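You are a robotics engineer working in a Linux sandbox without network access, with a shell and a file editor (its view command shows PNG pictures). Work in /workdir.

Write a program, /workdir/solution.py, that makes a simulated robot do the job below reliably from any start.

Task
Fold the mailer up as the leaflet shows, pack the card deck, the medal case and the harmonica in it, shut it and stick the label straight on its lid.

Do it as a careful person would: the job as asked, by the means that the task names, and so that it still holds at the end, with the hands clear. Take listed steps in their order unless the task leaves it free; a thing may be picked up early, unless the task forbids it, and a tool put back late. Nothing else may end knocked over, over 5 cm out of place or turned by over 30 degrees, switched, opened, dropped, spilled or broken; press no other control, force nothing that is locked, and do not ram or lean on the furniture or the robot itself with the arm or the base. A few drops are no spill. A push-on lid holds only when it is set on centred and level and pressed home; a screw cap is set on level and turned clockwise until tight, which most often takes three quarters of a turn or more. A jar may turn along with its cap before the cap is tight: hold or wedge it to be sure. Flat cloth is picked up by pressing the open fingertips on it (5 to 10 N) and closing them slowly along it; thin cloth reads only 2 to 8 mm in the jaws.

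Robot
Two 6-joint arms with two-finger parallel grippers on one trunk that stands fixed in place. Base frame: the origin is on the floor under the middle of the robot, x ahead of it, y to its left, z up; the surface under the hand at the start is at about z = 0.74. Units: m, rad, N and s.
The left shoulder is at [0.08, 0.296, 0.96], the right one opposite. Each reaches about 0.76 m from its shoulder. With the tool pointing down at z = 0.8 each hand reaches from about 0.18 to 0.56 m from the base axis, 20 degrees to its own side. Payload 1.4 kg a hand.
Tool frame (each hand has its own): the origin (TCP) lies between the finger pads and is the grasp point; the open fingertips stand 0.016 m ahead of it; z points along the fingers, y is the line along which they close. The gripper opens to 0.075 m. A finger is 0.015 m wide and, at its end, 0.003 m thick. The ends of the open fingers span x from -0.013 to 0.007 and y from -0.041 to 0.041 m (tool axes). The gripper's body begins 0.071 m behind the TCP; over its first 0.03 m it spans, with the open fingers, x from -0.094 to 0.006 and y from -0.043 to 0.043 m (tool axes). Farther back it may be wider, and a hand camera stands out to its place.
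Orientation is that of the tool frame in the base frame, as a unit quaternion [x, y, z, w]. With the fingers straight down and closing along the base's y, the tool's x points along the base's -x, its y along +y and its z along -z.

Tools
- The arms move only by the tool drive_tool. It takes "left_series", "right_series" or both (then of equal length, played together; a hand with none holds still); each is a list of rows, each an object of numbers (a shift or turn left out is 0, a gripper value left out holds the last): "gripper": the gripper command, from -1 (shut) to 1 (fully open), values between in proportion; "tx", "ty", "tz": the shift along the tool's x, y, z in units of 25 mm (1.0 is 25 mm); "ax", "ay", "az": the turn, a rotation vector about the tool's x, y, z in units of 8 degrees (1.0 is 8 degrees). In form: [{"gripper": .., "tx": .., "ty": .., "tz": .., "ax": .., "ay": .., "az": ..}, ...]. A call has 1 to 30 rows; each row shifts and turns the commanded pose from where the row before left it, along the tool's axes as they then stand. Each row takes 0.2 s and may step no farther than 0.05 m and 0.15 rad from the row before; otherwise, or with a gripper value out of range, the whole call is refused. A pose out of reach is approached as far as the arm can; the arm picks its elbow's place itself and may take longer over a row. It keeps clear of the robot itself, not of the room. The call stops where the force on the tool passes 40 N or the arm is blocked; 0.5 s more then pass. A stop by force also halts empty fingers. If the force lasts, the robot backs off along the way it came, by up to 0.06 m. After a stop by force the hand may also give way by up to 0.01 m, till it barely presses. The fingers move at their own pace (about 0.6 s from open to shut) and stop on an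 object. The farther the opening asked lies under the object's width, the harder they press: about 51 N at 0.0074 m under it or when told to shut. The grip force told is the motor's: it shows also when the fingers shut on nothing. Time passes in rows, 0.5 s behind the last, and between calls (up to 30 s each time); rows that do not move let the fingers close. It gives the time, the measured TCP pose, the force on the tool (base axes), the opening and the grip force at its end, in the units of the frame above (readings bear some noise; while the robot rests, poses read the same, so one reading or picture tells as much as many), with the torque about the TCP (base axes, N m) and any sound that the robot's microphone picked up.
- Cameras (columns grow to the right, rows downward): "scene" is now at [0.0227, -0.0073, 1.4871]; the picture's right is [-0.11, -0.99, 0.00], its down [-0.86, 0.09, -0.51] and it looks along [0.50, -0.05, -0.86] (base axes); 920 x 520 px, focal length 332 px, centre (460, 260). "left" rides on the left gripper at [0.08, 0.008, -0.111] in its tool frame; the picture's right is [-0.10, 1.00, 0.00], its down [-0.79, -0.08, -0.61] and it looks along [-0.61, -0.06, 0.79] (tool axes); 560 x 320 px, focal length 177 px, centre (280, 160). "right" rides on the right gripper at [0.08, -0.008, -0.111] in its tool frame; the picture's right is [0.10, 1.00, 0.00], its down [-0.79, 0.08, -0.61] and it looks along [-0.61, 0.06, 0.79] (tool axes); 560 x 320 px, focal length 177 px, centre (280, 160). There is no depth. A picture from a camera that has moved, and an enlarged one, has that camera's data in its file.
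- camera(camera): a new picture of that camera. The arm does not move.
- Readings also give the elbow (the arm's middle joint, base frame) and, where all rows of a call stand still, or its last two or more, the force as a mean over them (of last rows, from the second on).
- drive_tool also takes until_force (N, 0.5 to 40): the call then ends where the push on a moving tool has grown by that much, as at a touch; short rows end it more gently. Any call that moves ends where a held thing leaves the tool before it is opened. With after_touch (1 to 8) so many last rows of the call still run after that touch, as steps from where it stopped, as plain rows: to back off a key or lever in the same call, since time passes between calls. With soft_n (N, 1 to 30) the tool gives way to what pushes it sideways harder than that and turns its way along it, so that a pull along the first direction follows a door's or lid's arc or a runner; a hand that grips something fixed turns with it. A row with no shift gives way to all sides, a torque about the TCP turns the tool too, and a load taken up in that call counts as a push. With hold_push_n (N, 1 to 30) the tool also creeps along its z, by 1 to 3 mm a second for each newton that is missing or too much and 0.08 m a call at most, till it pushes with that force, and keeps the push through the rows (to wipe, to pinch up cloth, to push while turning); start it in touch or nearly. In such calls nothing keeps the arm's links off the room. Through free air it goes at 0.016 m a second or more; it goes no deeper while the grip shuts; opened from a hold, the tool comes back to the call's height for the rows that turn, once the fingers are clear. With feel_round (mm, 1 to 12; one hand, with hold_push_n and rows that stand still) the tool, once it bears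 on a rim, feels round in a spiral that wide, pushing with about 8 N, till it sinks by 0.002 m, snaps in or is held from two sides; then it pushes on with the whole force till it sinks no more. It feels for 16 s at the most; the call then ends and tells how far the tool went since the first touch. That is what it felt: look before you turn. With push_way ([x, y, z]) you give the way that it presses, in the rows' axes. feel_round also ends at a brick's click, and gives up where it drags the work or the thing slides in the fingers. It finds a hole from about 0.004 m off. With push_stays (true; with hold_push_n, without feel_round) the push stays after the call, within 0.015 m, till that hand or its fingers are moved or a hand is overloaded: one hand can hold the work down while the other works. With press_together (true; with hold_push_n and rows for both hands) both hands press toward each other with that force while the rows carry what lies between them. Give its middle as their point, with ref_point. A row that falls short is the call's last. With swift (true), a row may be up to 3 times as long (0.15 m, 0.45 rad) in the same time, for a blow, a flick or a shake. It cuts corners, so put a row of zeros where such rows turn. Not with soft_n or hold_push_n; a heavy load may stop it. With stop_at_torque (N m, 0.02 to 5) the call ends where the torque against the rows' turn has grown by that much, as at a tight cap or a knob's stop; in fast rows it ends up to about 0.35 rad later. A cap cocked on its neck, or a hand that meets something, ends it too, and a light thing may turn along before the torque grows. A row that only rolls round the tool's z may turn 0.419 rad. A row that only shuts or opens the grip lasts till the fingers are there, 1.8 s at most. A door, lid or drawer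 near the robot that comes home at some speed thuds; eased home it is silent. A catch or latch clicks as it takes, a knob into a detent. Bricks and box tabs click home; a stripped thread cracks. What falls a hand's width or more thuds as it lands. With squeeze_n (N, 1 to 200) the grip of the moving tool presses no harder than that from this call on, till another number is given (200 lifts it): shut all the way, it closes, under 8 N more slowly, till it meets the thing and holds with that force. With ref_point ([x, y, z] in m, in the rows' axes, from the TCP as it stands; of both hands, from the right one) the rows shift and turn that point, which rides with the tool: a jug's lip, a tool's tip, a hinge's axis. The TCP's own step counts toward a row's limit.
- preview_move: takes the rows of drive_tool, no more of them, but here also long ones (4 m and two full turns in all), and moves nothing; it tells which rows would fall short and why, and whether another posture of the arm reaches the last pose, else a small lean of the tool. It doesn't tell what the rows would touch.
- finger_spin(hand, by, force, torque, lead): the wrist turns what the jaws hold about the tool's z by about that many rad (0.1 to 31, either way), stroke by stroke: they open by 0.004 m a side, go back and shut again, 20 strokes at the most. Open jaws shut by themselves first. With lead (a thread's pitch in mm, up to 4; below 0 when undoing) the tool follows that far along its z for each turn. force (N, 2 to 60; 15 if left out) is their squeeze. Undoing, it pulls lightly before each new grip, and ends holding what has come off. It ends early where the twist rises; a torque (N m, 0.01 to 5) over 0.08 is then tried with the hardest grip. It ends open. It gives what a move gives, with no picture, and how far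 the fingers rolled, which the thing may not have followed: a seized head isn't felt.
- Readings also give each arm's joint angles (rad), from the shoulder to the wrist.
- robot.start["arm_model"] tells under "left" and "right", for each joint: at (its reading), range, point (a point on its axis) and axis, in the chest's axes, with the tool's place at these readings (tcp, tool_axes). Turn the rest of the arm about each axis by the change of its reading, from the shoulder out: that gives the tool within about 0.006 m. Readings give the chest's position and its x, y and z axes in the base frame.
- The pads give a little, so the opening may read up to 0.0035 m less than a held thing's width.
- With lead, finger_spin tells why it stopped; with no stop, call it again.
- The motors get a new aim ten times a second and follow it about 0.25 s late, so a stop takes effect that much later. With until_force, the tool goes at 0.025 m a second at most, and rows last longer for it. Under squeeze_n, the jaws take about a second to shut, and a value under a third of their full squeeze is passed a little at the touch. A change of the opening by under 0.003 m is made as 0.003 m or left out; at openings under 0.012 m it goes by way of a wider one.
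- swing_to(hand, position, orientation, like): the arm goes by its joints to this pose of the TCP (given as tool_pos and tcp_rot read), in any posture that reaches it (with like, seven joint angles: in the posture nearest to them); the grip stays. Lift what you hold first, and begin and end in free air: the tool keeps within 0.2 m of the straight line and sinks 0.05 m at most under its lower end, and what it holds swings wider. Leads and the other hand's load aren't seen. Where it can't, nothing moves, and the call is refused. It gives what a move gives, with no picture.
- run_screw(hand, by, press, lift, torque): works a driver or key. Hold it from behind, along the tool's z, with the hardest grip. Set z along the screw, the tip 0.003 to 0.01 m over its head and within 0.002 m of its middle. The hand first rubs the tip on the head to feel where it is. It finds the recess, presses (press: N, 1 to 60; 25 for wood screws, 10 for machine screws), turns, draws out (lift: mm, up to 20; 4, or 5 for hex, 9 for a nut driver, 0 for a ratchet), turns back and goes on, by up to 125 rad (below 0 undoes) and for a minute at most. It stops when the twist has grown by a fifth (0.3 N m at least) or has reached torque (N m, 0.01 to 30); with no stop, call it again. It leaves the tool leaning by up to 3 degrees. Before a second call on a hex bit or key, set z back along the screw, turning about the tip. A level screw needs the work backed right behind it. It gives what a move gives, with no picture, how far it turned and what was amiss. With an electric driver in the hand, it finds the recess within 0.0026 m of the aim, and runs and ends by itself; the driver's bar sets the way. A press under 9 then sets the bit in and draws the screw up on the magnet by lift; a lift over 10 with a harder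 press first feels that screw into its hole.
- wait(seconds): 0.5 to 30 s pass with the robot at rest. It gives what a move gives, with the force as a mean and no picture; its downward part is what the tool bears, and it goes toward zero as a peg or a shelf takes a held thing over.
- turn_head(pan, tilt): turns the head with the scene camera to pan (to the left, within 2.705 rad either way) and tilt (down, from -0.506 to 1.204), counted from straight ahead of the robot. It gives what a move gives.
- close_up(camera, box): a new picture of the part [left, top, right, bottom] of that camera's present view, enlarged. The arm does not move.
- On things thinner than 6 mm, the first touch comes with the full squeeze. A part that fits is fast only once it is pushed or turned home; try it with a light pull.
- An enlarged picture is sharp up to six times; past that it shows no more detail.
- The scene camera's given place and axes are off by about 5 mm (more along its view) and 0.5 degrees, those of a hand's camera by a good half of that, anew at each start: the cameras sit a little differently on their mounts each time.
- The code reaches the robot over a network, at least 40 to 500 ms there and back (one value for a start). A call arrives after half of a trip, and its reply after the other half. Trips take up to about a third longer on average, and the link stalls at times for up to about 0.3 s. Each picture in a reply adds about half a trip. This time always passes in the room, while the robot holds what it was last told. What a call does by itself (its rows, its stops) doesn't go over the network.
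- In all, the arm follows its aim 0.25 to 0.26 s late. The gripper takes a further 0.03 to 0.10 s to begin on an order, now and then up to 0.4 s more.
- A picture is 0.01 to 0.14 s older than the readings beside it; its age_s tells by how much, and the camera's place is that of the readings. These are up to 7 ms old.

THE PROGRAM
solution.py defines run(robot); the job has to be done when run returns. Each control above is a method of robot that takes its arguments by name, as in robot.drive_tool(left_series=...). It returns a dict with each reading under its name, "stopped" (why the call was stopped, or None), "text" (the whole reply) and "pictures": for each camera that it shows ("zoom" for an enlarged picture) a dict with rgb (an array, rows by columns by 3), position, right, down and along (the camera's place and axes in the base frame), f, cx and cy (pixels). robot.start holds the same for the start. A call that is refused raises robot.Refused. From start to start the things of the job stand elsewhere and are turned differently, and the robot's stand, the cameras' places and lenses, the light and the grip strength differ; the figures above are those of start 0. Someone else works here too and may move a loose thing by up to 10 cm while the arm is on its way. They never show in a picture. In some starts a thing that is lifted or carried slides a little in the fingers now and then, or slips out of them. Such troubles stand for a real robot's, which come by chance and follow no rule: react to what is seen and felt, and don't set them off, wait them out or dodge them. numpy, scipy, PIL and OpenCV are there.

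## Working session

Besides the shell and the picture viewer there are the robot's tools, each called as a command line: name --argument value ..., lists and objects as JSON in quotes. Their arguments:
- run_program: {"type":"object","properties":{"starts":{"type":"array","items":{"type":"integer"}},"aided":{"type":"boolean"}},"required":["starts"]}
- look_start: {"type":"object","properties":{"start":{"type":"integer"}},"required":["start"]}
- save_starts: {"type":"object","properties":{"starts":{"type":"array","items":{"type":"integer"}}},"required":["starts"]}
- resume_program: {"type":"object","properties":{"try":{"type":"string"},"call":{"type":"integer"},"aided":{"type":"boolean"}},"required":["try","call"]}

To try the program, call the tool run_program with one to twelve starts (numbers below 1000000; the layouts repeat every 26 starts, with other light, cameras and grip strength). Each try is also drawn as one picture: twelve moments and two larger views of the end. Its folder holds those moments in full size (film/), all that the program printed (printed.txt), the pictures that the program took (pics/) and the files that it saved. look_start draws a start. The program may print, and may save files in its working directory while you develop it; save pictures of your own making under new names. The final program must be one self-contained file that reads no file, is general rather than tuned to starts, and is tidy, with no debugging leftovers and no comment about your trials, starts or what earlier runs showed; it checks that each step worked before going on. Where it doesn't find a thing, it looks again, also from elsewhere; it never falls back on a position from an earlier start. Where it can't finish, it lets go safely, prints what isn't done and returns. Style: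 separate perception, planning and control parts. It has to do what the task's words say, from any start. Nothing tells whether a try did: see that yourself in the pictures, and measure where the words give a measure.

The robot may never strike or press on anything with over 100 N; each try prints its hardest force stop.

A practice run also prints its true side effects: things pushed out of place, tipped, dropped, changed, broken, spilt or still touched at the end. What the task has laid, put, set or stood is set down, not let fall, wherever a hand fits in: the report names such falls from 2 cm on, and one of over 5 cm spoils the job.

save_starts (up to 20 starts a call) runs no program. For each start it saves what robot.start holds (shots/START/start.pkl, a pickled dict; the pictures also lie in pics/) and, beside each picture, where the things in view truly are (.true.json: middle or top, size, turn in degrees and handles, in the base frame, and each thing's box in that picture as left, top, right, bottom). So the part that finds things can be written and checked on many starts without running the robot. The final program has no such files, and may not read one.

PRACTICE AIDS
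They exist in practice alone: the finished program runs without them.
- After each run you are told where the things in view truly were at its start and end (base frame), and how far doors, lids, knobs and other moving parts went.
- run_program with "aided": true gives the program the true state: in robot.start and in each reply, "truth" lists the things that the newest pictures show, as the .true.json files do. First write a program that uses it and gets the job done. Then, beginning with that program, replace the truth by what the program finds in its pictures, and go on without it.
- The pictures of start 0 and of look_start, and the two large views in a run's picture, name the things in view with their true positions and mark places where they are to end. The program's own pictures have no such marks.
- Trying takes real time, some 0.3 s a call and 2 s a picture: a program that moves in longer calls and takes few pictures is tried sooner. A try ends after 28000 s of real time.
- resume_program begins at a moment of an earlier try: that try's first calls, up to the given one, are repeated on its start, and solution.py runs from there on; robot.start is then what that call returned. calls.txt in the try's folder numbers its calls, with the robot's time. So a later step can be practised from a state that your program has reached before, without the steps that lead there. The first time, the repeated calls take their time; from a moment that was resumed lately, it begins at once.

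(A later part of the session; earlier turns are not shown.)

```bash
cd /workdir && cat src/d1_view.py src/d2_track.py src/d5_eyes.py src/f_control.py
```

```text
# ======================================================================
# Perception: pictures
# ======================================================================

class View:
    """A picture and its camera, with the pixels sorted by colour."""

    def __init__(self, picture, correction=np.eye(4), tint=None):
        axes = Rotation.from_matrix(np.transpose([picture[name] for name in ("right", "down", "along")])).as_matrix()
        self.stated = frame(axes, picture["position"])
        self.pose = correction @ self.stated
        self.f, self.centre = picture["f"], np.array([picture["cx"], picture["cy"]]) - 0.5
        self.size = np.array(picture["rgb"].shape[1::-1])
        logs = np.log(cv2.GaussianBlur(picture["rgb"].astype(np.float32), (0, 0), 0.8) + 6)
        self.light = logs[..., 1]
        chroma = logs[..., ::2] - logs[..., 1:2]
        self.tint = self.table_tint(chroma) if tint is None else tint
        self.red, self.blue = np.moveaxis(chroma - self.tint.astype(np.float32), -1, 0)
        self.cardness = np.clip((self.red - 0.04) / 0.2, 0, 1)
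        self.table = (np.abs(self.red) < 0.06) & (self.blue < 0.1) & (self.blue > -0.6)
        self.card = (self.red > 0.17) & (self.red < 0.4 - 0.15 * self.blue) & (self.blue < -0.07)
        ground = self.light[(self.table & (self.blue < 0.05)) | self.card]
        self.ground_light = np.median(ground if len(ground) else self.light)

    @property
    def eye(self):
        return self.pose[:3, 3]

    def table_tint(self, chroma):
        """The table's colour: of the two common hues where the table must be, the card's is the redder."""
        spots = np.stack(np.meshgrid(np.arange(0.3, 0.7, 0.008), np.arange(-0.55, 0.55, 0.008), TABLE_Z), -1)
        values, light = (self.sample(image, spots.reshape(-1, 3), np.nan) for image in (chroma, self.light))
        values = values[(values.sum(1) < -0.1) & (light > np.nanpercentile(np.r_[light, 0], 80) - 0.6)]
        if len(values) < 50:
            return np.zeros(2)
        support = np.sum(np.all(np.abs(values[::5, None] - values) < [0.02, 0.05], axis=-1), axis=1)
        least_red = values[::5][support > support.max() / 5, 0].min()
        return np.median(values[values[:, 0] < least_red + 0.1], axis=0)

    def pixels(self, points):
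        local = (points - self.eye) @ self.pose[:3, :3]
        return self.centre + self.f * local[..., :2] / np.maximum(local[..., 2:], 1e-4)

    def rays(self, pixels):
        local = np.concatenate([(pixels - self.centre) / self.f, np.ones_like(pixels[..., :1])], -1)
        return local @ self.pose[:3, :3].T

    def at_height(self, pixels, z):
        rays = self.rays(np.asarray(pixels, float))
        return self.eye + rays * ((z - self.eye[2]) / np.minimum(rays[..., 2:], -1e-3))

    def sample(self, image, points, outside=0):
        """The image's values where the points show in it."""
        pixels = np.clip(self.pixels(points), -9, 9999).astype(np.float32).reshape(-1, 2)
        grid = np.resize(pixels, (len(pixels) // 512 + 1, 512, 2))
        values = cv2.remap(image.astype(np.float32, copy=False), grid, None, cv2.INTER_LINEAR,
                           borderValue=(outside,) * 4)
        return values.reshape(-1, *image.shape[2:])[:len(pixels)].reshape(points.shape[:-1] + image.shape[2:])

    def scale(self, point):
        """Pixels to a metre at a point's distance."""
        return self.f / np.linalg.norm(point - self.eye)

    def known(self, width):
        """Pixels that show card or table and are at least `width` pixels away from anything else."""
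        plain = cv2.morphologyEx((self.card | self.table).astype(np.uint8), cv2.MORPH_CLOSE, disc(width))
        return cv2.erode(plain, disc(width)).astype(np.float32)


def disc(radius):
    return cv2.getStructuringElement(cv2.MORPH_ELLIPSE, (2 * round(radius) + 1,) * 2)


def peaks(profiles, offsets):
    """Where each profile peaks, near peaks being preferred, and how high."""
    index = np.clip(np.argmax(profiles * (1 - 0.5 * (offsets / offsets[-1]) ** 2), axis=1), 1, len(offsets) - 2)
    before, top, after = (profiles[np.arange(len(index)), index + k] for k in (-1, 0, 1))
    shift = np.clip((before - after) / np.minimum(2 * (before - 2 * top + after), -1e-9), -1, 1)
    return offsets[index] + shift * (offsets[1] - offsets[0]), np.where((top >= before) & (top >= after), top, 0)


def robust_step(rates, misses, weights, softness, pull, spread):
    """Least-squares change of some numbers that minds outliers little; the prior wants the change `pull`."""
    change = np.zeros(len(spread))
    for _ in range(4):
        trust = weights / (1 + ((misses - rates @ change) / softness) ** 2)
        information = rates.T * trust @ rates + np.diag(spread ** -2.0)
        change = np.linalg.solve(information, rates.T @ (trust * misses) + pull / spread ** 2)
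    return change, information


# ======================================================================
# Perception: the shape of the mailer
# ======================================================================

PANEL_CORNERS = np.array([panel.corners[np.minimum(np.arange(8), len(panel.corners) - 1)] for panel in PANELS.values()])


def lineage(name):
    return [] if name == "base" else [name] + lineage(PANELS[name].parent)


FINE_SPREAD = np.array([0.004, 0.004, 2.5] + [6] * len(CREASES))
CARRIES = np.array([[crease in lineage(name) for crease in CREASES] for name in PANELS])


def stacked_frames(numbers):
    return np.stack(list(Mailer.of(numbers).frames().values()), -3)


def nearness(frames, eye, rays):
    """For rays from the eye, one over the multiple of the ray at which it first meets the card; else 0."""
    corners = place(frames, PANEL_CORNERS) - eye
    heights = dot(corners[..., 0, :], frames[..., :3, 2])[..., None] + 1e-9
    sides = np.cross(corners, np.roll(corners, -1, -2)) * np.sign(heights)[..., None]
    planes = np.concatenate([(frames[..., :3, 2] / heights)[..., None, :], sides], -2).swapaxes(-2, -3)
    planes = planes.reshape(*planes.shape[:-3], -1, 3).astype(np.float32)
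    values = planes @ np.swapaxes(rays, -1, -2).astype(np.float32)
    values = values.reshape(*values.shape[:-2], 9, len(PANELS), -1)
    return np.where(values[..., 1:, :, :].min(-3) >= 0, values[..., 0, :, :], 0).max(-2)


class Evidence:
    """What one view says about the mailer: where edges run, and where card or table shows."""

    def __init__(self, view, middle):
        self.view = view
        millimetre = float(view.scale(middle)) / 1000
        blur = max(0.8 * millimetre, 0.8)
        known = view.known(max(2.5 * millimetre, 2.5))
        tensor = 0
        for image, gain in ((view.light, 1.0), (view.cardness, 0.4)):
            smooth = cv2.GaussianBlur(image, (0, 0), blur) * gain * 2.5 * blur
            dx, dy = (cv2.Sobel(smooth, cv2.CV_32F, *order) / 8 for order in ((1, 0), (0, 1)))
            tensor = tensor + np.dstack([dx * dx, dx * dy, dy * dy]) * known[..., None]
        self.sharp = np.dstack([cv2.GaussianBlur(tensor, (0, 0), blur), known])
        capped = tensor / (1 + (tensor[..., :1] + tensor[..., 2:]) / 0.04)
        self.soft = np.dstack([cv2.GaussianBlur(capped, (0, 0), 3 * blur) * 2, known])
        self.cell = max(round(7 * millimetre), 4)
        step = max(round(10 * millimetre), 8)
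        rows, columns = np.nonzero((view.card | view.table)[::step, ::step] & (known[::step, ::step] > 0))
        rays = view.rays(np.c_[columns, rows] * float(step))
        near = np.linalg.norm(np.cross(unit(rays), middle - view.eye), axis=1) < 0.33
        self.rays, self.is_card = rays[near], view.card[rows * step, columns * step][near]

    def rims(self, frames):
        """The rims' points, the ways across them, how much each one counts and how well its flutes show."""
        T = frames[..., RIM.panel, :3, :]
        points, along, out = ((T[..., :3] @ v[..., None])[..., 0] for v in (RIM.points, RIM.along, RIM.out))
        points, normal = points + T[..., 3], T[..., 2]
        toward = unit(self.view.eye - points)
        face_only = (dot(out, toward) < 0) | ~RIM.cut
        points = points + normal * (face_only * np.sign(dot(normal, toward)) * CARD / 2)[..., None]
        rays = points - self.view.eye
        seen = nearness(frames, self.view.eye, rays) < 1 + 0.004 / np.linalg.norm(rays, axis=-1)
        across = np.cross(along, toward)
        weights = np.linalg.norm(across, axis=-1) * seen * np.where(RIM.cut, 1, 0.5) * RIM.plain
        return points, unit(across), weights, np.where(face_only, 0, np.clip(3 * dot(out, toward), 0, 1))

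    def contrast(self, tensor, points, across):
        """The step in brightness or colour across the rims, and whether the picture tells."""
        n = unit(self.view.pixels(points + 0.001 * across) - self.view.pixels(points))
        xx, xy, yy, known = np.moveaxis(self.view.sample(tensor, points), -1, 0)
        return np.sqrt(np.maximum(xx * n[..., 0] ** 2 + 2 * xy * n[..., 0] * n[..., 1] + yy * n[..., 1] ** 2, 0)), known

    def wrong_pixels(self, frames):
        return np.sum((nearness(frames, self.view.eye, self.rays) > 0) != self.is_card, axis=-1)

    def score(self, frames, tensor):
        """How well each of a stack of shapes explains the view; a bit of an edge earns its credit only once."""
        points, across, weights, fluted = self.rims(frames)
        step, known = self.contrast(tensor, points, across)
        merit = weights * known * (0.8 + 0.7 * fluted) * (np.tanh(step / (0.13 + 0.17 * fluted)) - 0.4)
        cells = (np.clip(self.view.pixels(points), 0, self.view.size) // self.cell).astype(int)
        credit = np.zeros((len(frames), *(self.view.size // self.cell + 1)))
        np.maximum.at(credit, (np.arange(len(frames))[:, None], cells[..., 0], cells[..., 1]), merit)
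        return credit.sum((1, 2)) + np.minimum(merit, 0).sum(1) - self.wrong_pixels(frames)

    def edges(self, mailer, frames, reach):
        """Rates of the rims' places by the mailer's numbers, how far off the edges lie, and their weights."""
        points, across, weights, _ = self.rims(frames)
        keep = weights > 0.1
        points, across, weights = points[keep], across[keep], weights[keep]
        offsets = np.linspace(-reach, reach, 21)
        step, known = self.contrast(self.sharp, points[:, None] + offsets[:, None] * across[:, None], across[:, None])
        misses, heights = peaks(step, offsets)
        axes = np.array([EZ] + [T[:3, :3] @ PANELS[name].axis for name, T in zip(CREASES, frames[1:])])
        pivots = np.array([mailer.pose[:3, 3]] + [place(T, PANELS[name].hinge) for name, T in zip(CREASES, frames[1:])])
        turns = dot(np.cross(axes, points[:, None] - pivots), across[:, None]) * np.radians(1)
        turns[:, 1:] *= CARRIES[RIM.panel[keep]]
        return np.c_[across[:, :2], turns], misses, weights * known[:, 10] * np.clip((heights - 0.04) / 0.1, 0, 1)


def settle(evidence, numbers, expected, spread):
    """Pull the mailer's rims onto the nearest edges; gives the numbers and their uncertainties."""
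    for reach in (0.009, 0.007, 0.005, 0.004, 0.003, 0.003):
        found = [e.edges(Mailer.of(numbers), stacked_frames(numbers), reach) for e in evidence]
        rates, misses, weights = (np.concatenate(column) for column in zip(*found))
        change, information = robust_step(rates, misses, weights / 0.002 ** 2, reach / 3, expected - numbers, spread)
        numbers = numbers + change
    return numbers, np.sqrt(np.diag(np.linalg.inv(information)))


def fit_mailer(views, mailer, spread):
    """The shape that best explains the views, near an expected one.

    Gives the shape, the uncertainties of its numbers and the share of the card's pixels that it gets wrong."""
    evidence = [Evidence(view, mailer.point(0, 0, 0.04)) for view in views]
    expected = mailer.numbers()
    random = np.random.default_rng(0)

    def scores(numbers, kind):
        frames = stacked_frames(numbers)
        penalty = np.sum(np.log1p(((numbers - expected) / spread) ** 2), axis=-1)
        return sum(e.score(frames, getattr(e, kind)) for e in evidence) - 1.5 * penalty

    def distinct(pool, count):
        kept = []
        for numbers in pool:
            if len(kept) < count and all(np.any(np.abs(numbers - other) > FINE_SPREAD) for other in kept):
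                kept.append(numbers)
        return np.array(kept)

    loose = spread > FINE_SPREAD
    best = expected[None]
    for turn in range(6 if loose.any() else 0):
        parents = best[(len(best) * random.random(40 + 20 * loose.sum()) ** 2).astype(int)]
        fresh = expected + spread * random.normal(size=parents.shape)
        nudged = parents + spread * random.normal(size=parents.shape) * 0.6 ** turn / 2
        redraw = random.random(parents.shape) < (1.3 / loose.sum() if turn else 1)
        pool = np.r_[best, np.where(loose, np.where(redraw, fresh, nudged), parents)]
        best = distinct(pool[np.argsort(-scores(pool, "soft"))], 8)
    fits = [settle(evidence, numbers, expected, spread) for numbers in distinct([expected, *best], 7)]
    numbers, doubt = fits[np.argmax(scores(np.array([fit[0] for fit in fits]), "sharp"))]
    wrong = sum(e.wrong_pixels(stacked_frames(numbers)) for e in evidence)
    return Mailer.of(numbers), doubt, wrong / max(1, sum(e.is_card.sum() for e in evidence))


# ======================================================================
# Perception: the cameras
# ======================================================================

class Eyes:
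    """Takes pictures, and keeps what is known about the cameras."""

    def __init__(self, robot, hands):
        self.robot, self.hands = robot, hands
        first = {name: View(picture) for name, picture in robot.start["pictures"].items()}
        self.tints = {name: view.tint for name, view in first.items()}
        self.mounts = {side: inverse(hands[side].read_pose) @ first[side].stated for side in SIDES}
        self.scene = first["scene"]
        self.scene_correction = np.eye(4)

    def overview(self):
        picture = self.robot.camera(camera="scene")["pictures"]["scene"]
        self.scene = View(picture, self.scene_correction, self.tints["scene"])
        return self.scene

    def close_up(self, points, border):
        """An enlarged view from the head that holds the points and a border (m) around them."""
        size, pixels = self.scene.size, self.scene.pixels(np.reshape(points, (-1, 3)))
        extent = np.ptp(pixels, axis=0) + 2 * border * self.scene.scale(np.reshape(points, (-1, 3)).mean(0))
        extent = size * np.clip(np.max(extent / size), 1 / 7, 1)
        corner = np.clip((pixels.min(0) + pixels.max(0) - extent) / 2, 0, size - extent)
        reply = self.robot.close_up(camera="scene", box=np.r_[corner, corner + extent].astype(int).tolist())
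        return View(reply["pictures"]["zoom"], self.scene_correction, self.tints["scene"])

    def from_hand(self, side):
        hand = self.hands[side]
        correction = camera_correction(hand.arm, hand.q, self.mounts[side], hand.arm.errors)
        picture = self.robot.camera(camera=side)["pictures"][side]
        return View(picture, correction, self.tints[side])


# ======================================================================
# Control
# ======================================================================

class Setback(Exception):
    """A step did not go as planned."""


class Hand:
    """One arm's model, what it was last told and what it last read."""

    def __init__(self, start, side):
        self.side = side
        self.arm = Arm(start, side)
        self.read(start)
        self.adopt_reading()

    def read(self, reply):
        axes = Rotation.from_quat(reply[self.side + "_tcp_rot"]).as_matrix()
        self.read_pose = frame(axes, reply[self.side + "_tool_pos"])
        self.q = self.arm.solve(self.read_pose)[0]
        self.opening = reply[self.side + "_width"]

    def adopt_reading(self):
        self.command = self.read_pose
        self.aim = self.q
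        self.lead = np.zeros(6)
        self.goal = Waypoint(self.pose[:3, :3], place(self.pose, TIP), opening=self.opening)

    @property
    def pose(self):
        return self.arm.true_tool(self.q)

    def postures(self):
        """Joint angles and opening, as they are and as they are commanded."""
        return [(self.q, self.opening), (self.arm.solve(self.command)[0], self.opening)]

    def here(self):
        """The goal without its force, at the place that the tool has got to."""
        return self.goal.slack(-self.miss())

    def miss(self):
        """From where the goal's tool point is to where it should be."""
        return self.goal.target - place(self.pose, self.goal.point)

    def force(self):
        """The force that the tool exerts, from how far the soft joints trail their command."""
        torques = JOINT_STIFFNESS * (self.arm.solve(self.command)[0] - self.q)
        J = self.arm.jacobian(self.q, self.goal.point)[:3]
        weights = 1 / (JOINT_STIFFNESS * JOINT_LAG)
        return np.linalg.lstsq(J.T * weights[:, None], torques * weights, rcond=None)[0]

    def motor_aims(self, waypoints):
        """Joint angles at the waypoints, and what is added to them to exert the waypoints' forces."""
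        q, _ = self.arm.reach(np.array([w.pose for w in waypoints]))
        J = [self.arm.jacobian(angles, w.point)[:3] for angles, w in zip(q, waypoints)]
        return q, np.array([j.T @ w.force for j, w in zip(J, waypoints)]) / JOINT_STIFFNESS


class Controller:
    """Turns waypoints into rows for the robot."""

    def __init__(self, robot):
        self.robot = robot
        self.hands = {side: Hand(robot.start, side) for side in SIDES}
        self.settings = {}

    def take(self, reply):
        for hand in self.hands.values():
            hand.read(reply)
        return reply

    def wait(self, seconds):
        self.take(self.robot.wait(seconds=seconds))

    def follow(self, pace=0.008, **paths):
        """Lead each named hand through its waypoints; `pace` is the longest step (m) in 0.2 s."""
        count = max(len(path) for path in paths.values())
        fine = {side: [] for side in paths}
        for i in range(count):
            legs = {}
            for side, path in paths.items():
                begin = fine[side][-1] if fine[side] else self.hands[side].goal
                legs[side] = (begin, path[min(i, len(path) - 1)])
            steps = max(self.steps_for(side, *leg, pace) for side, leg in legs.items())
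            for side, (begin, end) in legs.items():
                fine[side] += [begin.toward(end, (k + 1) / steps) for k in range(steps)]
        self.play({side: (*self.hands[side].motor_aims(path), path) for side, path in fine.items()})

    def steps_for(self, side, begin, end, pace):
        hand = self.hands[side]
        q, push = hand.motor_aims([begin, end])
        first, last = hand.arm.tool(q + push)
        length = np.linalg.norm(last[:3, 3] - first[:3, 3])
        turn = np.linalg.norm(rotation_vector(first[:3, :3].T @ last[:3, :3]))
        return max(1, int(np.ceil(max(length / pace, turn / min(0.12, 10 * pace)))))

    def play(self, plans):
        """Send joint aims (angles, additions for force, waypoints) to the robot, ahead by the joints' friction."""
        commands = {}
        for side, (q, push, path) in plans.items():
            hand = self.hands[side]
            commands[side] = []
            for angles, extra in zip(q, push):
                hand.lead = np.clip(hand.lead + 2 * (angles - hand.aim), -JOINT_LAG, JOINT_LAG)
                hand.aim = angles
                commands[side].append(hand.arm.tool(angles + extra + hand.lead))
        rows = {side: [] for side in plans}
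        for i in range(len(next(iter(commands.values())))):
            steps = {side: inverse(self.hands[side].command) @ poses[i] for side, poses in commands.items()}
            parts = 1 + int(max(max(np.linalg.norm(d[:3, 3]) / 0.048, np.linalg.norm(rotation_vector(d[:3, :3])) / 0.145)
                                for d in steps.values()))
            for side, step in steps.items():
                rows[side] += self.rows_for(step, parts, plans[side][2][i].opening)
                self.hands[side].command = commands[side][i]
        for side, (_, _, path) in plans.items():
            hand = self.hands[side]
            hand.goal = path[-1].but(opening=hand.goal.opening if path[-1].opening is None else path[-1].opening)
        for i in range(0, len(next(iter(rows.values()))), 30):
            series = {side + "_series": rows[side][i:i + 30] for side in rows}
            reply = self.take(self.robot.drive_tool(**series, **self.settings))
            self.settings = {}
            if reply["stopped"]:
                for side in rows:
                    self.hands[side].adopt_reading()
                raise Setback("a move was stopped: " + reply["stopped"])

    @staticmethod
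    def rows_for(step, parts, opening):
        turn = rotation_vector(step[:3, :3]) / parts
        rows = []
        for k in range(parts):
            shift = rotation(-k * turn) @ step[:3, 3] / parts
            values = np.r_[shift / 0.025, np.degrees(turn) / 8]
            rows.append(dict(zip(("tx", "ty", "tz", "ax", "ay", "az"), map(float, values))))
            if opening is not None:
                rows[-1]["gripper"] = float(np.clip(2 * opening / WIDE_OPEN - 1, -1, 1))
        return rows

    def move(self, side, *path, pace=0.008):
        self.follow(pace, **{side: list(path)})

    def glide(self, side, joints, end):
        """Go through free air along straight lines between joint angles, ending at the waypoint `end`."""
        q = [joints[0]]
        for a, b in zip(joints[:-1], joints[1:]):
            steps = int(np.ceil(np.abs((b - a) / [0.08, 0.08, 0.1, 0.14, 0.14, 0.14]).max() + 1e-9))
            q += list(np.linspace(a, b, steps + 1)[1:])
        q = np.array(q[1:])
        self.play({side: (q, 0 * q, [end] * len(q))})

    def confirm(self, side):
        """Restate the command in absolute terms, as the robot alters rows that come too near itself."""
        command = self.hands[side].command
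        try:
            self.take(self.robot.swing_to(hand=side, position=command[:3, 3].tolist(),
                                          orientation=Rotation.from_matrix(command[:3, :3]).as_quat().tolist()))
        except self.robot.Refused:
            pass

    def grip(self, side, force):
        """Shut the jaws on a thing, pressing no harder than `force` (N)."""
        self.settings = {"squeeze_n": force}
        self.move(side, *[self.hands[side].goal.but(opening=0)] * 6)
```

```bash
cd /workdir && cat src/e1_room.py src/e2_strokes.py
```

```text
# ======================================================================
# Planning: room for the arms
# ======================================================================

ARM_GAP = 0.02
FINGER_COUNT = 2 * len(FINGER_SPHERES)
BULKY = np.r_[0:FINGER_COUNT:3, FINGER_COUNT:FINGER_COUNT + len(BODY_SPHERES)]


def leaning(toward, degrees):
    """Straight down, leant by so many degrees toward a level direction."""
    angle = np.radians(degrees)[..., None]
    return unit(toward) * np.sin(angle) - EZ * np.cos(angle)


def aimed(along, edge):
    """Tool axes: the fingers point along `along`, their straight edge (and the camera) faces `edge`."""
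    z = unit(along)
    x = unit(edge - dot(edge, z)[..., None] * z)
    return np.stack([x, np.cross(z, x), z], -1)


def fingertip(axes, toward, opening):
    """The tool point at the end of the inner face of the finger that lies toward `toward`."""
    return TIP + EY * np.sign(axes[:, 1] @ toward) * opening / 2


class Waypoint:
    """A tool point brought to a place, with a jaw opening and a force that the tool is to exert there."""

    def __init__(self, axes, target, point=TIP, opening=None, force=(0, 0, 0)):
        self.axes, self.target, self.point = axes, np.array(target, float), np.array(point, float)
        self.opening, self.force = opening, np.array(force, float)

    @property
    def pose(self):
        return frame(self.axes, self.target - self.axes @ self.point)

    def but(self, shift=(0, 0, 0), **changes):
        values = {**vars(self), **changes}
        values["target"] = values["target"] + np.asarray(shift, float)
        return Waypoint(**values)

    def slack(self, shift=(0, 0, 0), **changes):
        """The same without a force."""
        return self.but(shift, force=(0, 0, 0), **changes)

    def drawn_back(self, distance, **changes):
        return self.slack(-distance * self.axes[:, 2], **changes)

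    def toward(self, other, share):
        turn = rotation_vector(self.axes.T @ other.axes)
        begin = place(self.pose, other.point)
        opening = other.opening
        if opening is not None and self.opening is not None and self.opening > 0:
            opening = self.opening + (opening - self.opening) * share
        return Waypoint(self.axes @ rotation(turn * share), begin + (other.target - begin) * share, other.point,
                        opening, self.force + (other.force - self.force) * share)


class Room:
    """What the arms have to keep clear of."""

    def __init__(self, hands):
        self.hands = hands
        self.mailer = None
        self.table = None
        self.blocks = {}

    def gaps(self, side, q, opening, mailer=None, skip=(), other=None):
        """Clearances of the fingers and of the rest of the arm, by obstacle, for stacks of joint angles."""
        centres, radii = self.hands[side].arm.spheres(q, opening)
        distances = {"table": centres[..., 2] - TABLE_Z}
        for name, block in {**self.blocks, "platform": PLATFORM, "trunk": TRUNK}.items():
            if name not in skip:
                distances[name] = block.distance(centres) - (ARM_GAP if block in (PLATFORM, TRUNK) else 0)
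        mailer = mailer or self.mailer
        if mailer and "mailer" not in skip:
            distances["mailer"] = mailer.distance(centres, skip)
        if "arm" not in skip:
            partner = self.hands[OTHER[side]]
            theirs, their_radii = partner.arm.spheres(*(other or (partner.q, partner.opening)))
            squares = dot(centres, centres)[..., None] + dot(theirs, theirs) - 2 * centres @ theirs.T
            distances["arm"] = (np.sqrt(np.maximum(squares, 0)) - their_radii).min(-1) - ARM_GAP
        return {name: ((d - radii)[..., :FINGER_COUNT].min(-1), (d - radii)[..., FINGER_COUNT:].min(-1))
                for name, d in distances.items()}

    def clearance(self, side, q, opening, **options):
        return np.min([np.minimum(*pair) for pair in self.gaps(side, q, opening, **options).values()], axis=0)

    def poke_margin(self, side, q, mailer, opening=0):
        """Clearance from things, where the very ends of the fingers may touch."""
        centres, radii = self.hands[side].arm.spheres(q, opening)
        allowance = np.zeros(len(radii))
        allowance[:FINGER_COUNT] = np.tile(np.interp(FINGER_SPHERES[:, 3], [-0.05, -0.01, 0.008], [0, 0.008, 0.03]), 2)
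        distances = [centres[..., 2] - TABLE_Z, mailer.distance(centres)]
        distances += [block.distance(centres) for block in self.blocks.values()]
        return (np.min(distances, axis=0) - radii + allowance).min(-1)

    def robot_margin(self, side, q, others=None, opening=0):
        """Clearance from the robot's own body and from postures of the other arm (its present one by default)."""
        partner = self.hands[OTHER[side]]
        centres, radii = self.hands[side].arm.spheres(q, opening)
        centres, radii = centres[..., BULKY, :], radii[BULKY]
        nearest = np.minimum(PLATFORM.distance(centres), TRUNK.distance(centres))
        for posture in partner.postures() if others is None else others:
            theirs, their_radii = (values[BULKY] for values in partner.arm.spheres(*posture))
            squares = dot(centres, centres)[..., None] + dot(theirs, theirs) - 2 * centres @ theirs.T
            nearest = np.minimum(nearest, (np.sqrt(np.maximum(squares, 0)) - their_radii).min(-1))
        return (nearest - radii).min(-1) - ARM_GAP

    def route(self, side, begin, end, opening, margin=0.02, skip=()):
        """Joint angles from begin to end between which straight lines keep clear, or None."""
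        arm = self.hands[side].arm
        at_ends = self.clearance(side, np.array([begin, end]), opening, skip=skip)
        tips = place(arm.tool(np.array([begin, end])), TIP)

        def is_free(a, b):
            q = np.linspace(a, b, int(np.abs(b - a).max() / 0.04) + 2)
            away = np.linalg.norm(place(arm.tool(q), TIP)[:, None] - tips, axis=-1)
            needed = np.minimum(margin, (at_ends - 0.002 + 0.2 * away).min(-1))
            return bool(np.all(self.clearance(side, q, opening, skip=skip) >= needed))

        def escapes(q):
            T = arm.tool(q)
            for shift in (0.06 * EZ, -0.06 * T[:3, 2], 0.12 * EZ, -0.12 * T[:3, 2], 0.06 * EZ - 0.06 * T[:3, 2]):
                angles, slack = arm.solve(frame(T[:3, :3], T[:3, 3] + shift))
                if slack > 0:
                    yield angles

        if is_free(begin, end):
            return [begin, end]
        trees = [[[q]] + [[q, via] for via in escapes(q) if is_free(q, via)] for q in (begin, end)]
        for first in trees[0]:
            for last in trees[1]:
                if is_free(first[-1], last[-1]):
                    return first + last[::-1]
        random = np.random.default_rng(0)
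        for attempt in range(300):
            grown, facing = trees[attempt % 2], trees[1 - attempt % 2]
            via = grown[random.integers(len(grown))][-1] if attempt % 3 else (begin + end) / 2
            via = via + random.normal(0, 0.25, 6) * [1, 1, 1, 1, 1, 2] + [0, -0.1, 0, 0, 0, 0]
            if arm.solve(arm.tool(via))[1] < 0.05 or np.any(via < arm.limits[:, 0]) or np.any(via > arm.limits[:, 1]):
                continue
            branch, partner = (min(tree, key=lambda b: np.abs(b[-1] - via).sum()) for tree in (grown, facing))
            if is_free(branch[-1], via):
                grown.append(branch + [via])
                if is_free(via, partner[-1]):
                    joined = grown[-1] + partner[::-1]
                    return joined[::-1] if attempt % 2 else joined
        return None


TIP_CORNERS = TIP + np.array([(x, y, 0) for x in (-0.005, 0.005) for y in (-0.003, 0.003)])
POKE_AXES = np.array([aimed(leaning(turned(EZ, way) @ EX, lean), turned(EZ, way + roll) @ EX)
                      for lean in (8, 20, 32, 44, 56, 68) for way in range(0, 360, 45 if lean < 10 else 20)
                      for roll in range(0, 360, 30)])


class Touch:
    """A spot that the shut fingertips press on, the way they press, the force and the mailer's shape meanwhile."""

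    def __init__(self, spot, way, force, mailer):
        self.spot, self.way, self.force, self.mailer = spot, unit(way), np.array(force, float), mailer

    def tool_points(self, axes):
        """The part of the tips that meets the spot first."""
        weights = np.exp((self.way @ axes) @ TIP_CORNERS.T / 0.0007)
        return weights @ TIP_CORNERS / weights.sum(-1, keepdims=True)

    def waypoint(self, axes):
        return Waypoint(axes, self.spot, self.tool_points(axes), 0, self.force)


def rate_pokes(room, side, touch, axes, others):
    """Joint angles and margins (m) for the tool axes that may serve for a touch."""
    arm = room.hands[side].arm
    axes = axes[axes[:, :, 2] @ touch.way > -0.15]
    q, slack = arm.reach(frame(axes, touch.spot - (axes @ touch.tool_points(axes)[..., None])[..., 0]))
    keep = slack > 0.08
    axes, q, slack = axes[keep], q[keep], slack[keep]
    give = touch.force @ arm.jacobian(q, TIP)[:, :3] / JOINT_STIFFNESS
    aims = q + give
    margin = np.minimum(np.minimum(slack, arm.solve(arm.tool(aims))[1]) * 0.08, (0.3 - np.abs(give).max(1)) * 0.2)
    for stage in range(3):
        keep = np.argsort(-margin)[:np.clip(np.sum(margin > 0.002), 40, None)]
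        axes, q, aims, margin = axes[keep], q[keep], aims[keep], margin[keep]
        if stage == 0:
            margin = np.minimum(margin, room.poke_margin(side, q, touch.mailer))
        elif stage == 1:
            for angles in (q, aims):
                margin = np.minimum(margin, room.robot_margin(side, angles, others))
    return axes, q, margin


def plan_pokes(room, side, touches, keys=6, others=None):
    """Waypoints for a row of touches, with the tool turned so that it keeps clear; and the least margin."""
    chosen = np.unique(np.linspace(0, len(touches) - 1, keys).round().astype(int))
    layers, costs, links = [], None, []
    for k in chosen:
        axes, q, margin = rate_pokes(room, side, touches[k], POKE_AXES, others)
        if len(q) == 0:
            return None, -np.inf
        own = np.exp(-margin / 0.007) + 0.01 * np.abs(q[:, 5]) + 0.03 * axes[:, 2, 2]
        if layers:
            total = costs[:, None] + 0.3 * np.sum((layers[-1][1][:, None] - q) ** 2, axis=-1)
            links.append(total.argmin(0))
            own = own + total.min(0)
        costs = own
        layers.append((axes, q, margin))
    picks = [costs.argmin()]
    for link in links[::-1]:
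        picks.insert(0, link[picks[0]])
    key_q = np.array([layer[1][i] for layer, i in zip(layers, picks)])
    q = np.stack([np.interp(np.arange(len(touches)), chosen, column) for column in key_q.T], -1)
    axes = room.hands[side].arm.true_tool(q)[:, :3, :3]
    return [t.waypoint(a) for t, a in zip(touches, axes)], min(layer[2][i] for layer, i in zip(layers, picks))


HOLD_AXES = np.array([aimed(leaning(turned(EZ, way) @ EX, lean), turned(EZ, way + roll) @ EX)
                      for lean in (10, 20, 30, 40) for way in range(0, 360, 20) for roll in range(0, 360, 30)])


def some(things, count):
    return [things[k] for k in np.linspace(0, len(things) - 1, count).round().astype(int)]


def postures_on(hand, path, count=5):
    """Commanded joint angles and openings here and there along a path."""
    path = some(path, count)
    return [(q, w.opening or 0) for q, w in zip(sum(hand.motor_aims(path)), path)]


def plan_hold(room, side, spots, shapes, others, force, opening):
    """How to press the card down at one of some spots, clear of its shapes and of the other arm's postures.

    Open jaws press with both tips, which keeps the card from swivelling. Gives the waypoint and its margin."""
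    arm, choices = room.hands[side].arm, HOLD_AXES[np.abs(HOLD_AXES[:, 2, 1]) * opening < 1e-6]
    axes, spots = np.tile(choices, (len(spots), 1, 1)), np.repeat(spots, len(choices), 0)
    q, slack = arm.reach(frame(axes, spots - axes @ TIP))
    give = -arm.jacobian(q, TIP)[:, 2] / JOINT_STIFFNESS
    forces = np.minimum(force, 0.2 / np.abs(give).max(1))
    aims = q + give * forces[:, None]
    margin = np.minimum(np.minimum(slack, arm.solve(arm.tool(aims))[1]) * 0.08, 0.025)

    def from_things(k):
        gaps = room.gaps(side, q[k], opening, skip=["mailer", "arm"])
        return np.min([body if name == "table" else np.minimum(tips + 0.008, body) for name, (tips, body) in gaps.items()], 0)

    def from_card(k):
        gaps = [room.gaps(side, q[k], opening, shape, shape.lying() + ["arm"])["mailer"] for shape in shapes]
        return np.min([np.minimum(tips + 0.008, body) for tips, body in gaps], 0)

    def from_robot(k):
        return np.minimum(*(room.robot_margin(side, angles[k], others, opening) for angles in (q, aims)))

    live = np.flatnonzero(slack > 0.15)
    if len(live) == 0:
        return None, -np.inf
    for clearance in (from_things, from_robot, from_card):
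        margin[live] = np.minimum(margin[live], clearance(live))
        live = live[np.argsort(-margin[live] - 0.0005 * forces[live])[:max(60, len(live) // 2)]]
    best = live[np.argmax((margin + 0.0005 * forces - 0.004 * axes[:, 2, 2] - 0.001 * np.abs(q[:, 5]))[live])]
    return Waypoint(axes[best], spots[best], opening=opening, force=-forces[best] * EZ), margin[best]


# ======================================================================
# Planning: strokes that fold the walls
# ======================================================================
# Card keeps a fold only after it has been bent far past it, so each crease is first lifted, then folded over.
# A stroke is a list of waypoints; its tables of rows begin with the angle of the fold.

YIELD_MOMENT = 0.22
EDGES = {"back wall": ("left lid wing", (-0.104, 0.234)), "front wall": ("front wall", (0.04, -0.1315)),
         **{side + " outer wall": (side + " inner wall", (sign * 0.2487, 0)) for side, sign in SIGN.items()}}
WALL_HANDS = {"back wall": "left", "front wall": "right"}
ROLL = (" outer wall", " wall top", " inner wall")
PALM = np.array([0.006, 0.0, -0.071])
CORNER = 0.005 * EX


def hand_axes(inward, lean, camera, tilt):
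    """The jaws close along `inward` and the fingers lean that way; the hand tilts toward the side `camera`."""
    return aimed(leaning(inward, lean), camera) @ turned(EY, -tilt)


def past_edge(T, edge, outward, slope, depth):
    """The place on a panel's outer side that a fingertip reaches when it goes `depth` past the edge."""
    return place(T, [*edge, -CARD / 2]) + depth * (slope if slope @ T[:3, 2] < 0 else -T[:3, :3] @ outward)


def edge_height(mailer, crease):
    """How far above the table the edge is by which a crease is lifted."""
    panel, edge = EDGES[crease]
    return place(mailer.frames()[panel], [*edge, -CARD / 2])[2] - TABLE_Z


def onward(first, rows):
    """A table of rows that starts from the present fold."""
    return [first] + [row for row in rows if row[0] > first[0] + 5]


def flick(mailer, crease, push):
    """A fingertip bears squarely on the cut edge of a flat flap and takes it up by friction till the crease gives."""
    (panel, edge), hinge = EDGES[crease], PANELS[crease]
    rim, edge = PANELS[panel], np.array([*edge, -CARD / 2])
    out = rim.normals[np.argmax(dot(rim.normals, edge - rim.corners))]
    camera, moment = (-EX, YIELD_MOMENT) if crease == "back wall" else (-EY, 0.65 * YIELD_MOMENT)
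    path = []
    for angle in np.linspace(0, 40, 11):
        T = Mailer(mailer.x, mailer.y, mailer.yaw).folded({crease: angle}).frames()[panel]
        along, inward = T[:3, :3] @ unit(camera - out * (out @ camera)), -T[:3, :3] @ out
        fingers = leaning(inward * [1, 1, 0], 7 + 0.3 * angle)
        axes = aimed(fingers - along * (along @ fingers), along)
        lift = moment * min(1.1, angle / 18) / ((edge - hinge.hinge) @ hinge.outward)
        path.append(Waypoint(axes, place(T, edge), fingertip(axes, -inward, 0.05), 0.05, push * inward + lift * T[:3, 2]))
    return path


def wing_lift(shapes, wall):
    """A finger under the left wing leads the mailer through some shapes, in which the crease of a wall bends."""
    (panel, edge), path = EDGES["back wall"], []
    inward, camera = unit(np.cross(shapes[0].way(1, 0, 0), EZ)), shapes[0].way(-1, 0, 0)
    for shape in shapes:
        frames = shape.frames()
        normal = frames["back wall"][:3, 2]
        slope = np.degrees(np.arctan2(normal @ inward, normal[2]))
        lean, push, skew = (np.interp(slope, [10, 25, 45, 62, 90], column) for column in (
            [26, 34, 32, 28, 28], [1.5, 1, 0.5, 0, 0], [24, 24, 24, 19, 7]))
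        axes = turned(normal, skew) @ hand_axes(inward, lean, camera, 33)
        depth = np.clip(edge_height(shape, "back wall") - 0.002, 0.005, 0.02)
        tip = past_edge(frames[panel], edge, EY, leaning(inward, lean), depth)
        spoke = tip - place(frames[wall], PANELS[wall].hinge + edge[0] * EX)
        moment = YIELD_MOMENT * min(1.2, (shape.angles[wall] - shapes[0].angles[wall]) / 14)
        force = moment * np.cross(spoke, camera) / (spoke @ spoke) - push * (unit(spoke) + 0.36 * camera)
        path.append(Waypoint(axes, tip, fingertip(axes, -inward, 0.04) + CORNER, 0.04, force))
    return path


def raising(mailer):
    return [mailer.folded({"back wall": angle}) for angle in np.arange(max(mailer.angles["back wall"], 0), 86, 4)]


def rocking(mailer):
    """The shapes of the blank as it is rocked up by its wing; the back crease gives meanwhile."""
    front, back = max(mailer.angles["front wall"], 0), max(mailer.angles["back wall"], 0)
    return [mailer.folded({"back wall": back + (10 + back) * min(1, (angle - front) / 14)}).on_front_wall(angle)
            for angle in np.arange(front, 60, 3)]


def wall_overfold(mailer, wall):
    """The shut fingers shove a raised wall far over; rows: angle, lean, tilt, skew, x, depth, share of the moment."""
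    (panel, (x, y)), crease = EDGES[wall], PANELS[wall]
    inward, camera = mailer.way(*-crease.outward), mailer.way(SIGN[WALL_HANDS[wall]], 0, 0)
    if wall == "back wall":
        rows = onward((mailer.angles[wall], 32, 33, 20, -0.112, 0.022, 0), [
            (55, 32, 33, 18, -0.11, 0.022, 0.7), (76, 32, 31, 8, -0.106, 0.022, 0.8), (98, 32, 25, 0, -0.09, 0.05, 1),
            (126, 30, 15, 0, -0.06, 0.116, 1.1), (140, 22, 5, 0, -0.05, 0.116, 1.4), (142, 22, 5, 0, -0.05, 0.116, 2.3)])
    else:
        rows = onward((mailer.angles[wall] * 0.7, 35, 0, 0, x, 0.018, 0), [
            (80, 32, 0, 0, x, 0.016, 0.8), (140, 30, 0, 0, x, 0.014, 1.4), (142, 30, 0, 0, x, 0.014, 2.5)])
    path = []
    for angle, lean, tilt, skew, x, depth, share in ramp(rows, 5):
        frames = mailer.folded({wall: angle}).frames()
        axes = turned(frames[wall][:3, 2], skew) @ hand_axes(inward, lean, camera, tilt)
        tip = past_edge(frames[panel], (x, y), crease.outward, leaning(inward, lean - 17), depth)
        tip[2] = max(tip[2], TABLE_Z + 0.003)
        lever = (place(inverse(frames[wall]), tip) - crease.hinge) @ crease.outward
        path.append(Waypoint(axes, tip, fingertip(axes, inward, 0.006) + CORNER * min(tilt / 10, 1), 0,
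                             frames[wall][:3, 2] * YIELD_MOMENT * share / lever))
    return path


def wall_pinch(mailer, side, force=0):
    """A hand's hold on the top of the front wall, by which it moves the box or holds it down."""
    x, tilt, camera = {"left": (-0.055, 42, -1), "right": (0.05, 15, 1)}[side]
    T = mailer.frames()["front wall"]
    axes = aimed(T[:3, 1], mailer.way(camera, 0, 0)) @ turned(EY, -tilt)
    return Waypoint(axes, place(T, [x, -0.1195, 0]), (0, 0, 0), 0, -force * EZ)


def ear_touches(mailer, ear, top):
    """Touches that swing an ear round; they are low, so that the wall gives way little."""
    crease, start = PANELS[ear], mailer.angles[ear]
    spot = np.array([0.139 * crease.outward[0], 0.074 if crease.parent == "back wall" else -0.074, -CARD / 2])
    touches = []
    for angle in np.r_[start - 18, np.linspace(start, top, 19)]:
        giving = np.interp(angle, [0, 90, 140], [0, 3, 4]) * (crease.parent == "back wall")
        shape = mailer.folded({ear: angle, "back wall": mailer.angles["back wall"] + giving})
        T = shape.frames()[ear]
        force = 1.7 * np.clip((angle - start + 5) / 25, 0, 1) * (T[:3, 2] + EZ * np.interp(angle, [50, 90, 130], [0.3, 0, -0.2]))
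        touches.append(Touch(place(T, spot), T[:3, 2], force, shape if touches else mailer))
    return touches


def ear_pinch(mailer, side, wall, angle, opening):
    """A hold on the top of a back ear, by which the back wall is drawn upright."""
    ear = side + " back ear"
    T = mailer.folded({"back wall": wall, ear: angle}).frames()[ear]
    axes = aimed(-T[:3, 1], T[:3, 0] * SIGN[side]) @ turned(EY, -36)
    return Waypoint(axes, place(T, [SIGN[side] * 0.132, 0.113, 0]), (0, 0, 0), opening)


def rolled(mailer, side, outer, top, total):
    return mailer.folded(dict(zip((side + part for part in ROLL), (outer, top, total - outer - top))))


def roll_angle(mailer, side):
    """How far the side's three creases are folded in all."""
    return sum(mailer.angles[side + part] for part in ROLL)


def side_roll(mailer, side):
    """One finger lifts the side by its edge and leads it over the ears.

    Rows: angles in all, of the outer wall and of its top; lean, depth, push along and across the card, opening."""
    inward, camera, (panel, edge) = mailer.way(-SIGN[side], 0, 0), mailer.way(0, -1, 0), EDGES[side + " outer wall"]
    depth = np.clip(edge_height(mailer, side + " outer wall") - 0.003, 0, 0.016)
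    now = (roll_angle(mailer, side), mailer.angles[side + " outer wall"], mailer.angles[side + " wall top"])
    rows = onward((*now, 24, depth, 3, 0, 0.048), [
        (25, 13, 6, 24, depth, 3, 1, 0.048), (45, 30, 8, 24, depth + 0.005, 2.5, 1, 0.048),
        (62, 48, 8, 28, 0.042, 0, 1.3, 0.048), (104, 90, 8, 28, 0.042, 0, 1.5, 0.048),
        (120, 90, 20, 28, 0.042, 0, 4, 0.048), (188, 90, 86, 20, 0.042, 0, 5, 0.048), (205, 90, 88, 10, 0.042, -1, 5, 0.04)])
    path = []
    for total, outer, top, lean, depth, push, lift, opening in ramp(rows, 4):
        T = rolled(mailer, side, outer, top, total).frames()[panel]
        axes, opening = hand_axes(inward, lean, camera, 26), round(opening / 0.004) * 0.004
        point = fingertip(axes, -inward, opening + 0.006 * np.clip((total + lean - 150) / 60, 0, 1)) + CORNER
        tip = past_edge(T, edge, EX * SIGN[side], leaning(inward, lean), depth)
        path.append(Waypoint(axes, tip, point, opening, T[:3, 2] * lift - T[:3, 0] * SIGN[side] * push))
    return path


def side_clasp(mailer, side):
    """The jaws straddle the rolled side, set its outer wall upright and close its inner wall down on the ears."""
    sign, inward, camera = SIGN[side], mailer.way(-SIGN[side], 0, 0), mailer.way(0, -1, 0)
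    outer = mailer.angles[side + " outer wall"]
    bend = roll_angle(mailer, side) - outer
    most_lean = np.interp(bend, [70, 100], [42, 62])
    rows = [(outer + bend, outer, 0.005, 0.007), (outer + bend + 8, min(outer + 8, 90), 0, 0.007),
            (max(90, outer + 9) + bend, 90, -0.002, 0.006), (max(210, 104 + bend), 90, -0.002, 0)]
    path = []
    for total, outer, gap, lift in ramp(rows, 8):
        frames = rolled(mailer, side, outer, min(0.8 * (total - outer), 50 + (total - outer) / 4), total).frames()
        outside = place(frames[side + " outer wall"], [sign * 0.148, 0.008, -CARD / 2 - gap])
        inside, up = place(frames[side + " inner wall"], [sign * 0.212, 0.008, -CARD / 2]), -frames[side + " inner wall"][:3, 2]
        span = inside + up * lift - outside
        lean, opening = np.degrees(np.arctan2(span[2], span @ inward)), min(np.linalg.norm(span), WIDE_OPEN)
        axes = hand_axes(inward, min(lean, most_lean), camera, 26)
        tip = inside + up * (lift * np.clip((most_lean - lean) / 8 + 1, 0, 1) + max(gap, 0))
        path.append(Waypoint(axes, tip, fingertip(axes, inward, opening), opening))
    for bend, z, tilt in ((130, 0.046, 28), (140, 0.038, 32), (150, 0.03, 36), (158, 0.024, 40)):
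        axes, slant = hand_axes(inward, 0, camera, tilt), np.radians(180 - bend)
        opening = 0.0084 + (0.074 - z) * np.tan(slant) + 0.0015 / np.cos(slant)
        path.append(Waypoint(axes, mailer.point(sign * 0.098, 0.008, z), fingertip(axes, -inward, opening), opening))
    return path


def side_closing(mailer, side):
    """Round the foot of the clasped side with open jaws; shut there; the palm on the wall's top."""
    sign, inward, camera = SIGN[side], mailer.way(-SIGN[side], 0, 0), mailer.way(0, -1, 0)
    low = hand_axes(inward, 0, camera, 38)
    return (Waypoint(low, mailer.point(sign * 0.084, 0.024, 0.016), opening=0.036),
            Waypoint(low, mailer.point(sign * 0.095, 0.024, 0.016), opening=0),
            Waypoint(hand_axes(inward, 0, camera, 40), mailer.point(sign * 0.095, -0.034, 0.076), PALM, 0))


def top_press(mailer, side):
    """The slanted edge of the shut fingers on the top of a side wall."""
    inward = mailer.way(-SIGN[side], 0, 0)
    return Waypoint(aimed(leaning(inward, 38), inward), mailer.point(SIGN[side] * 0.091, 0, 0.078), (-0.016, 0, 0.004), 0)
```

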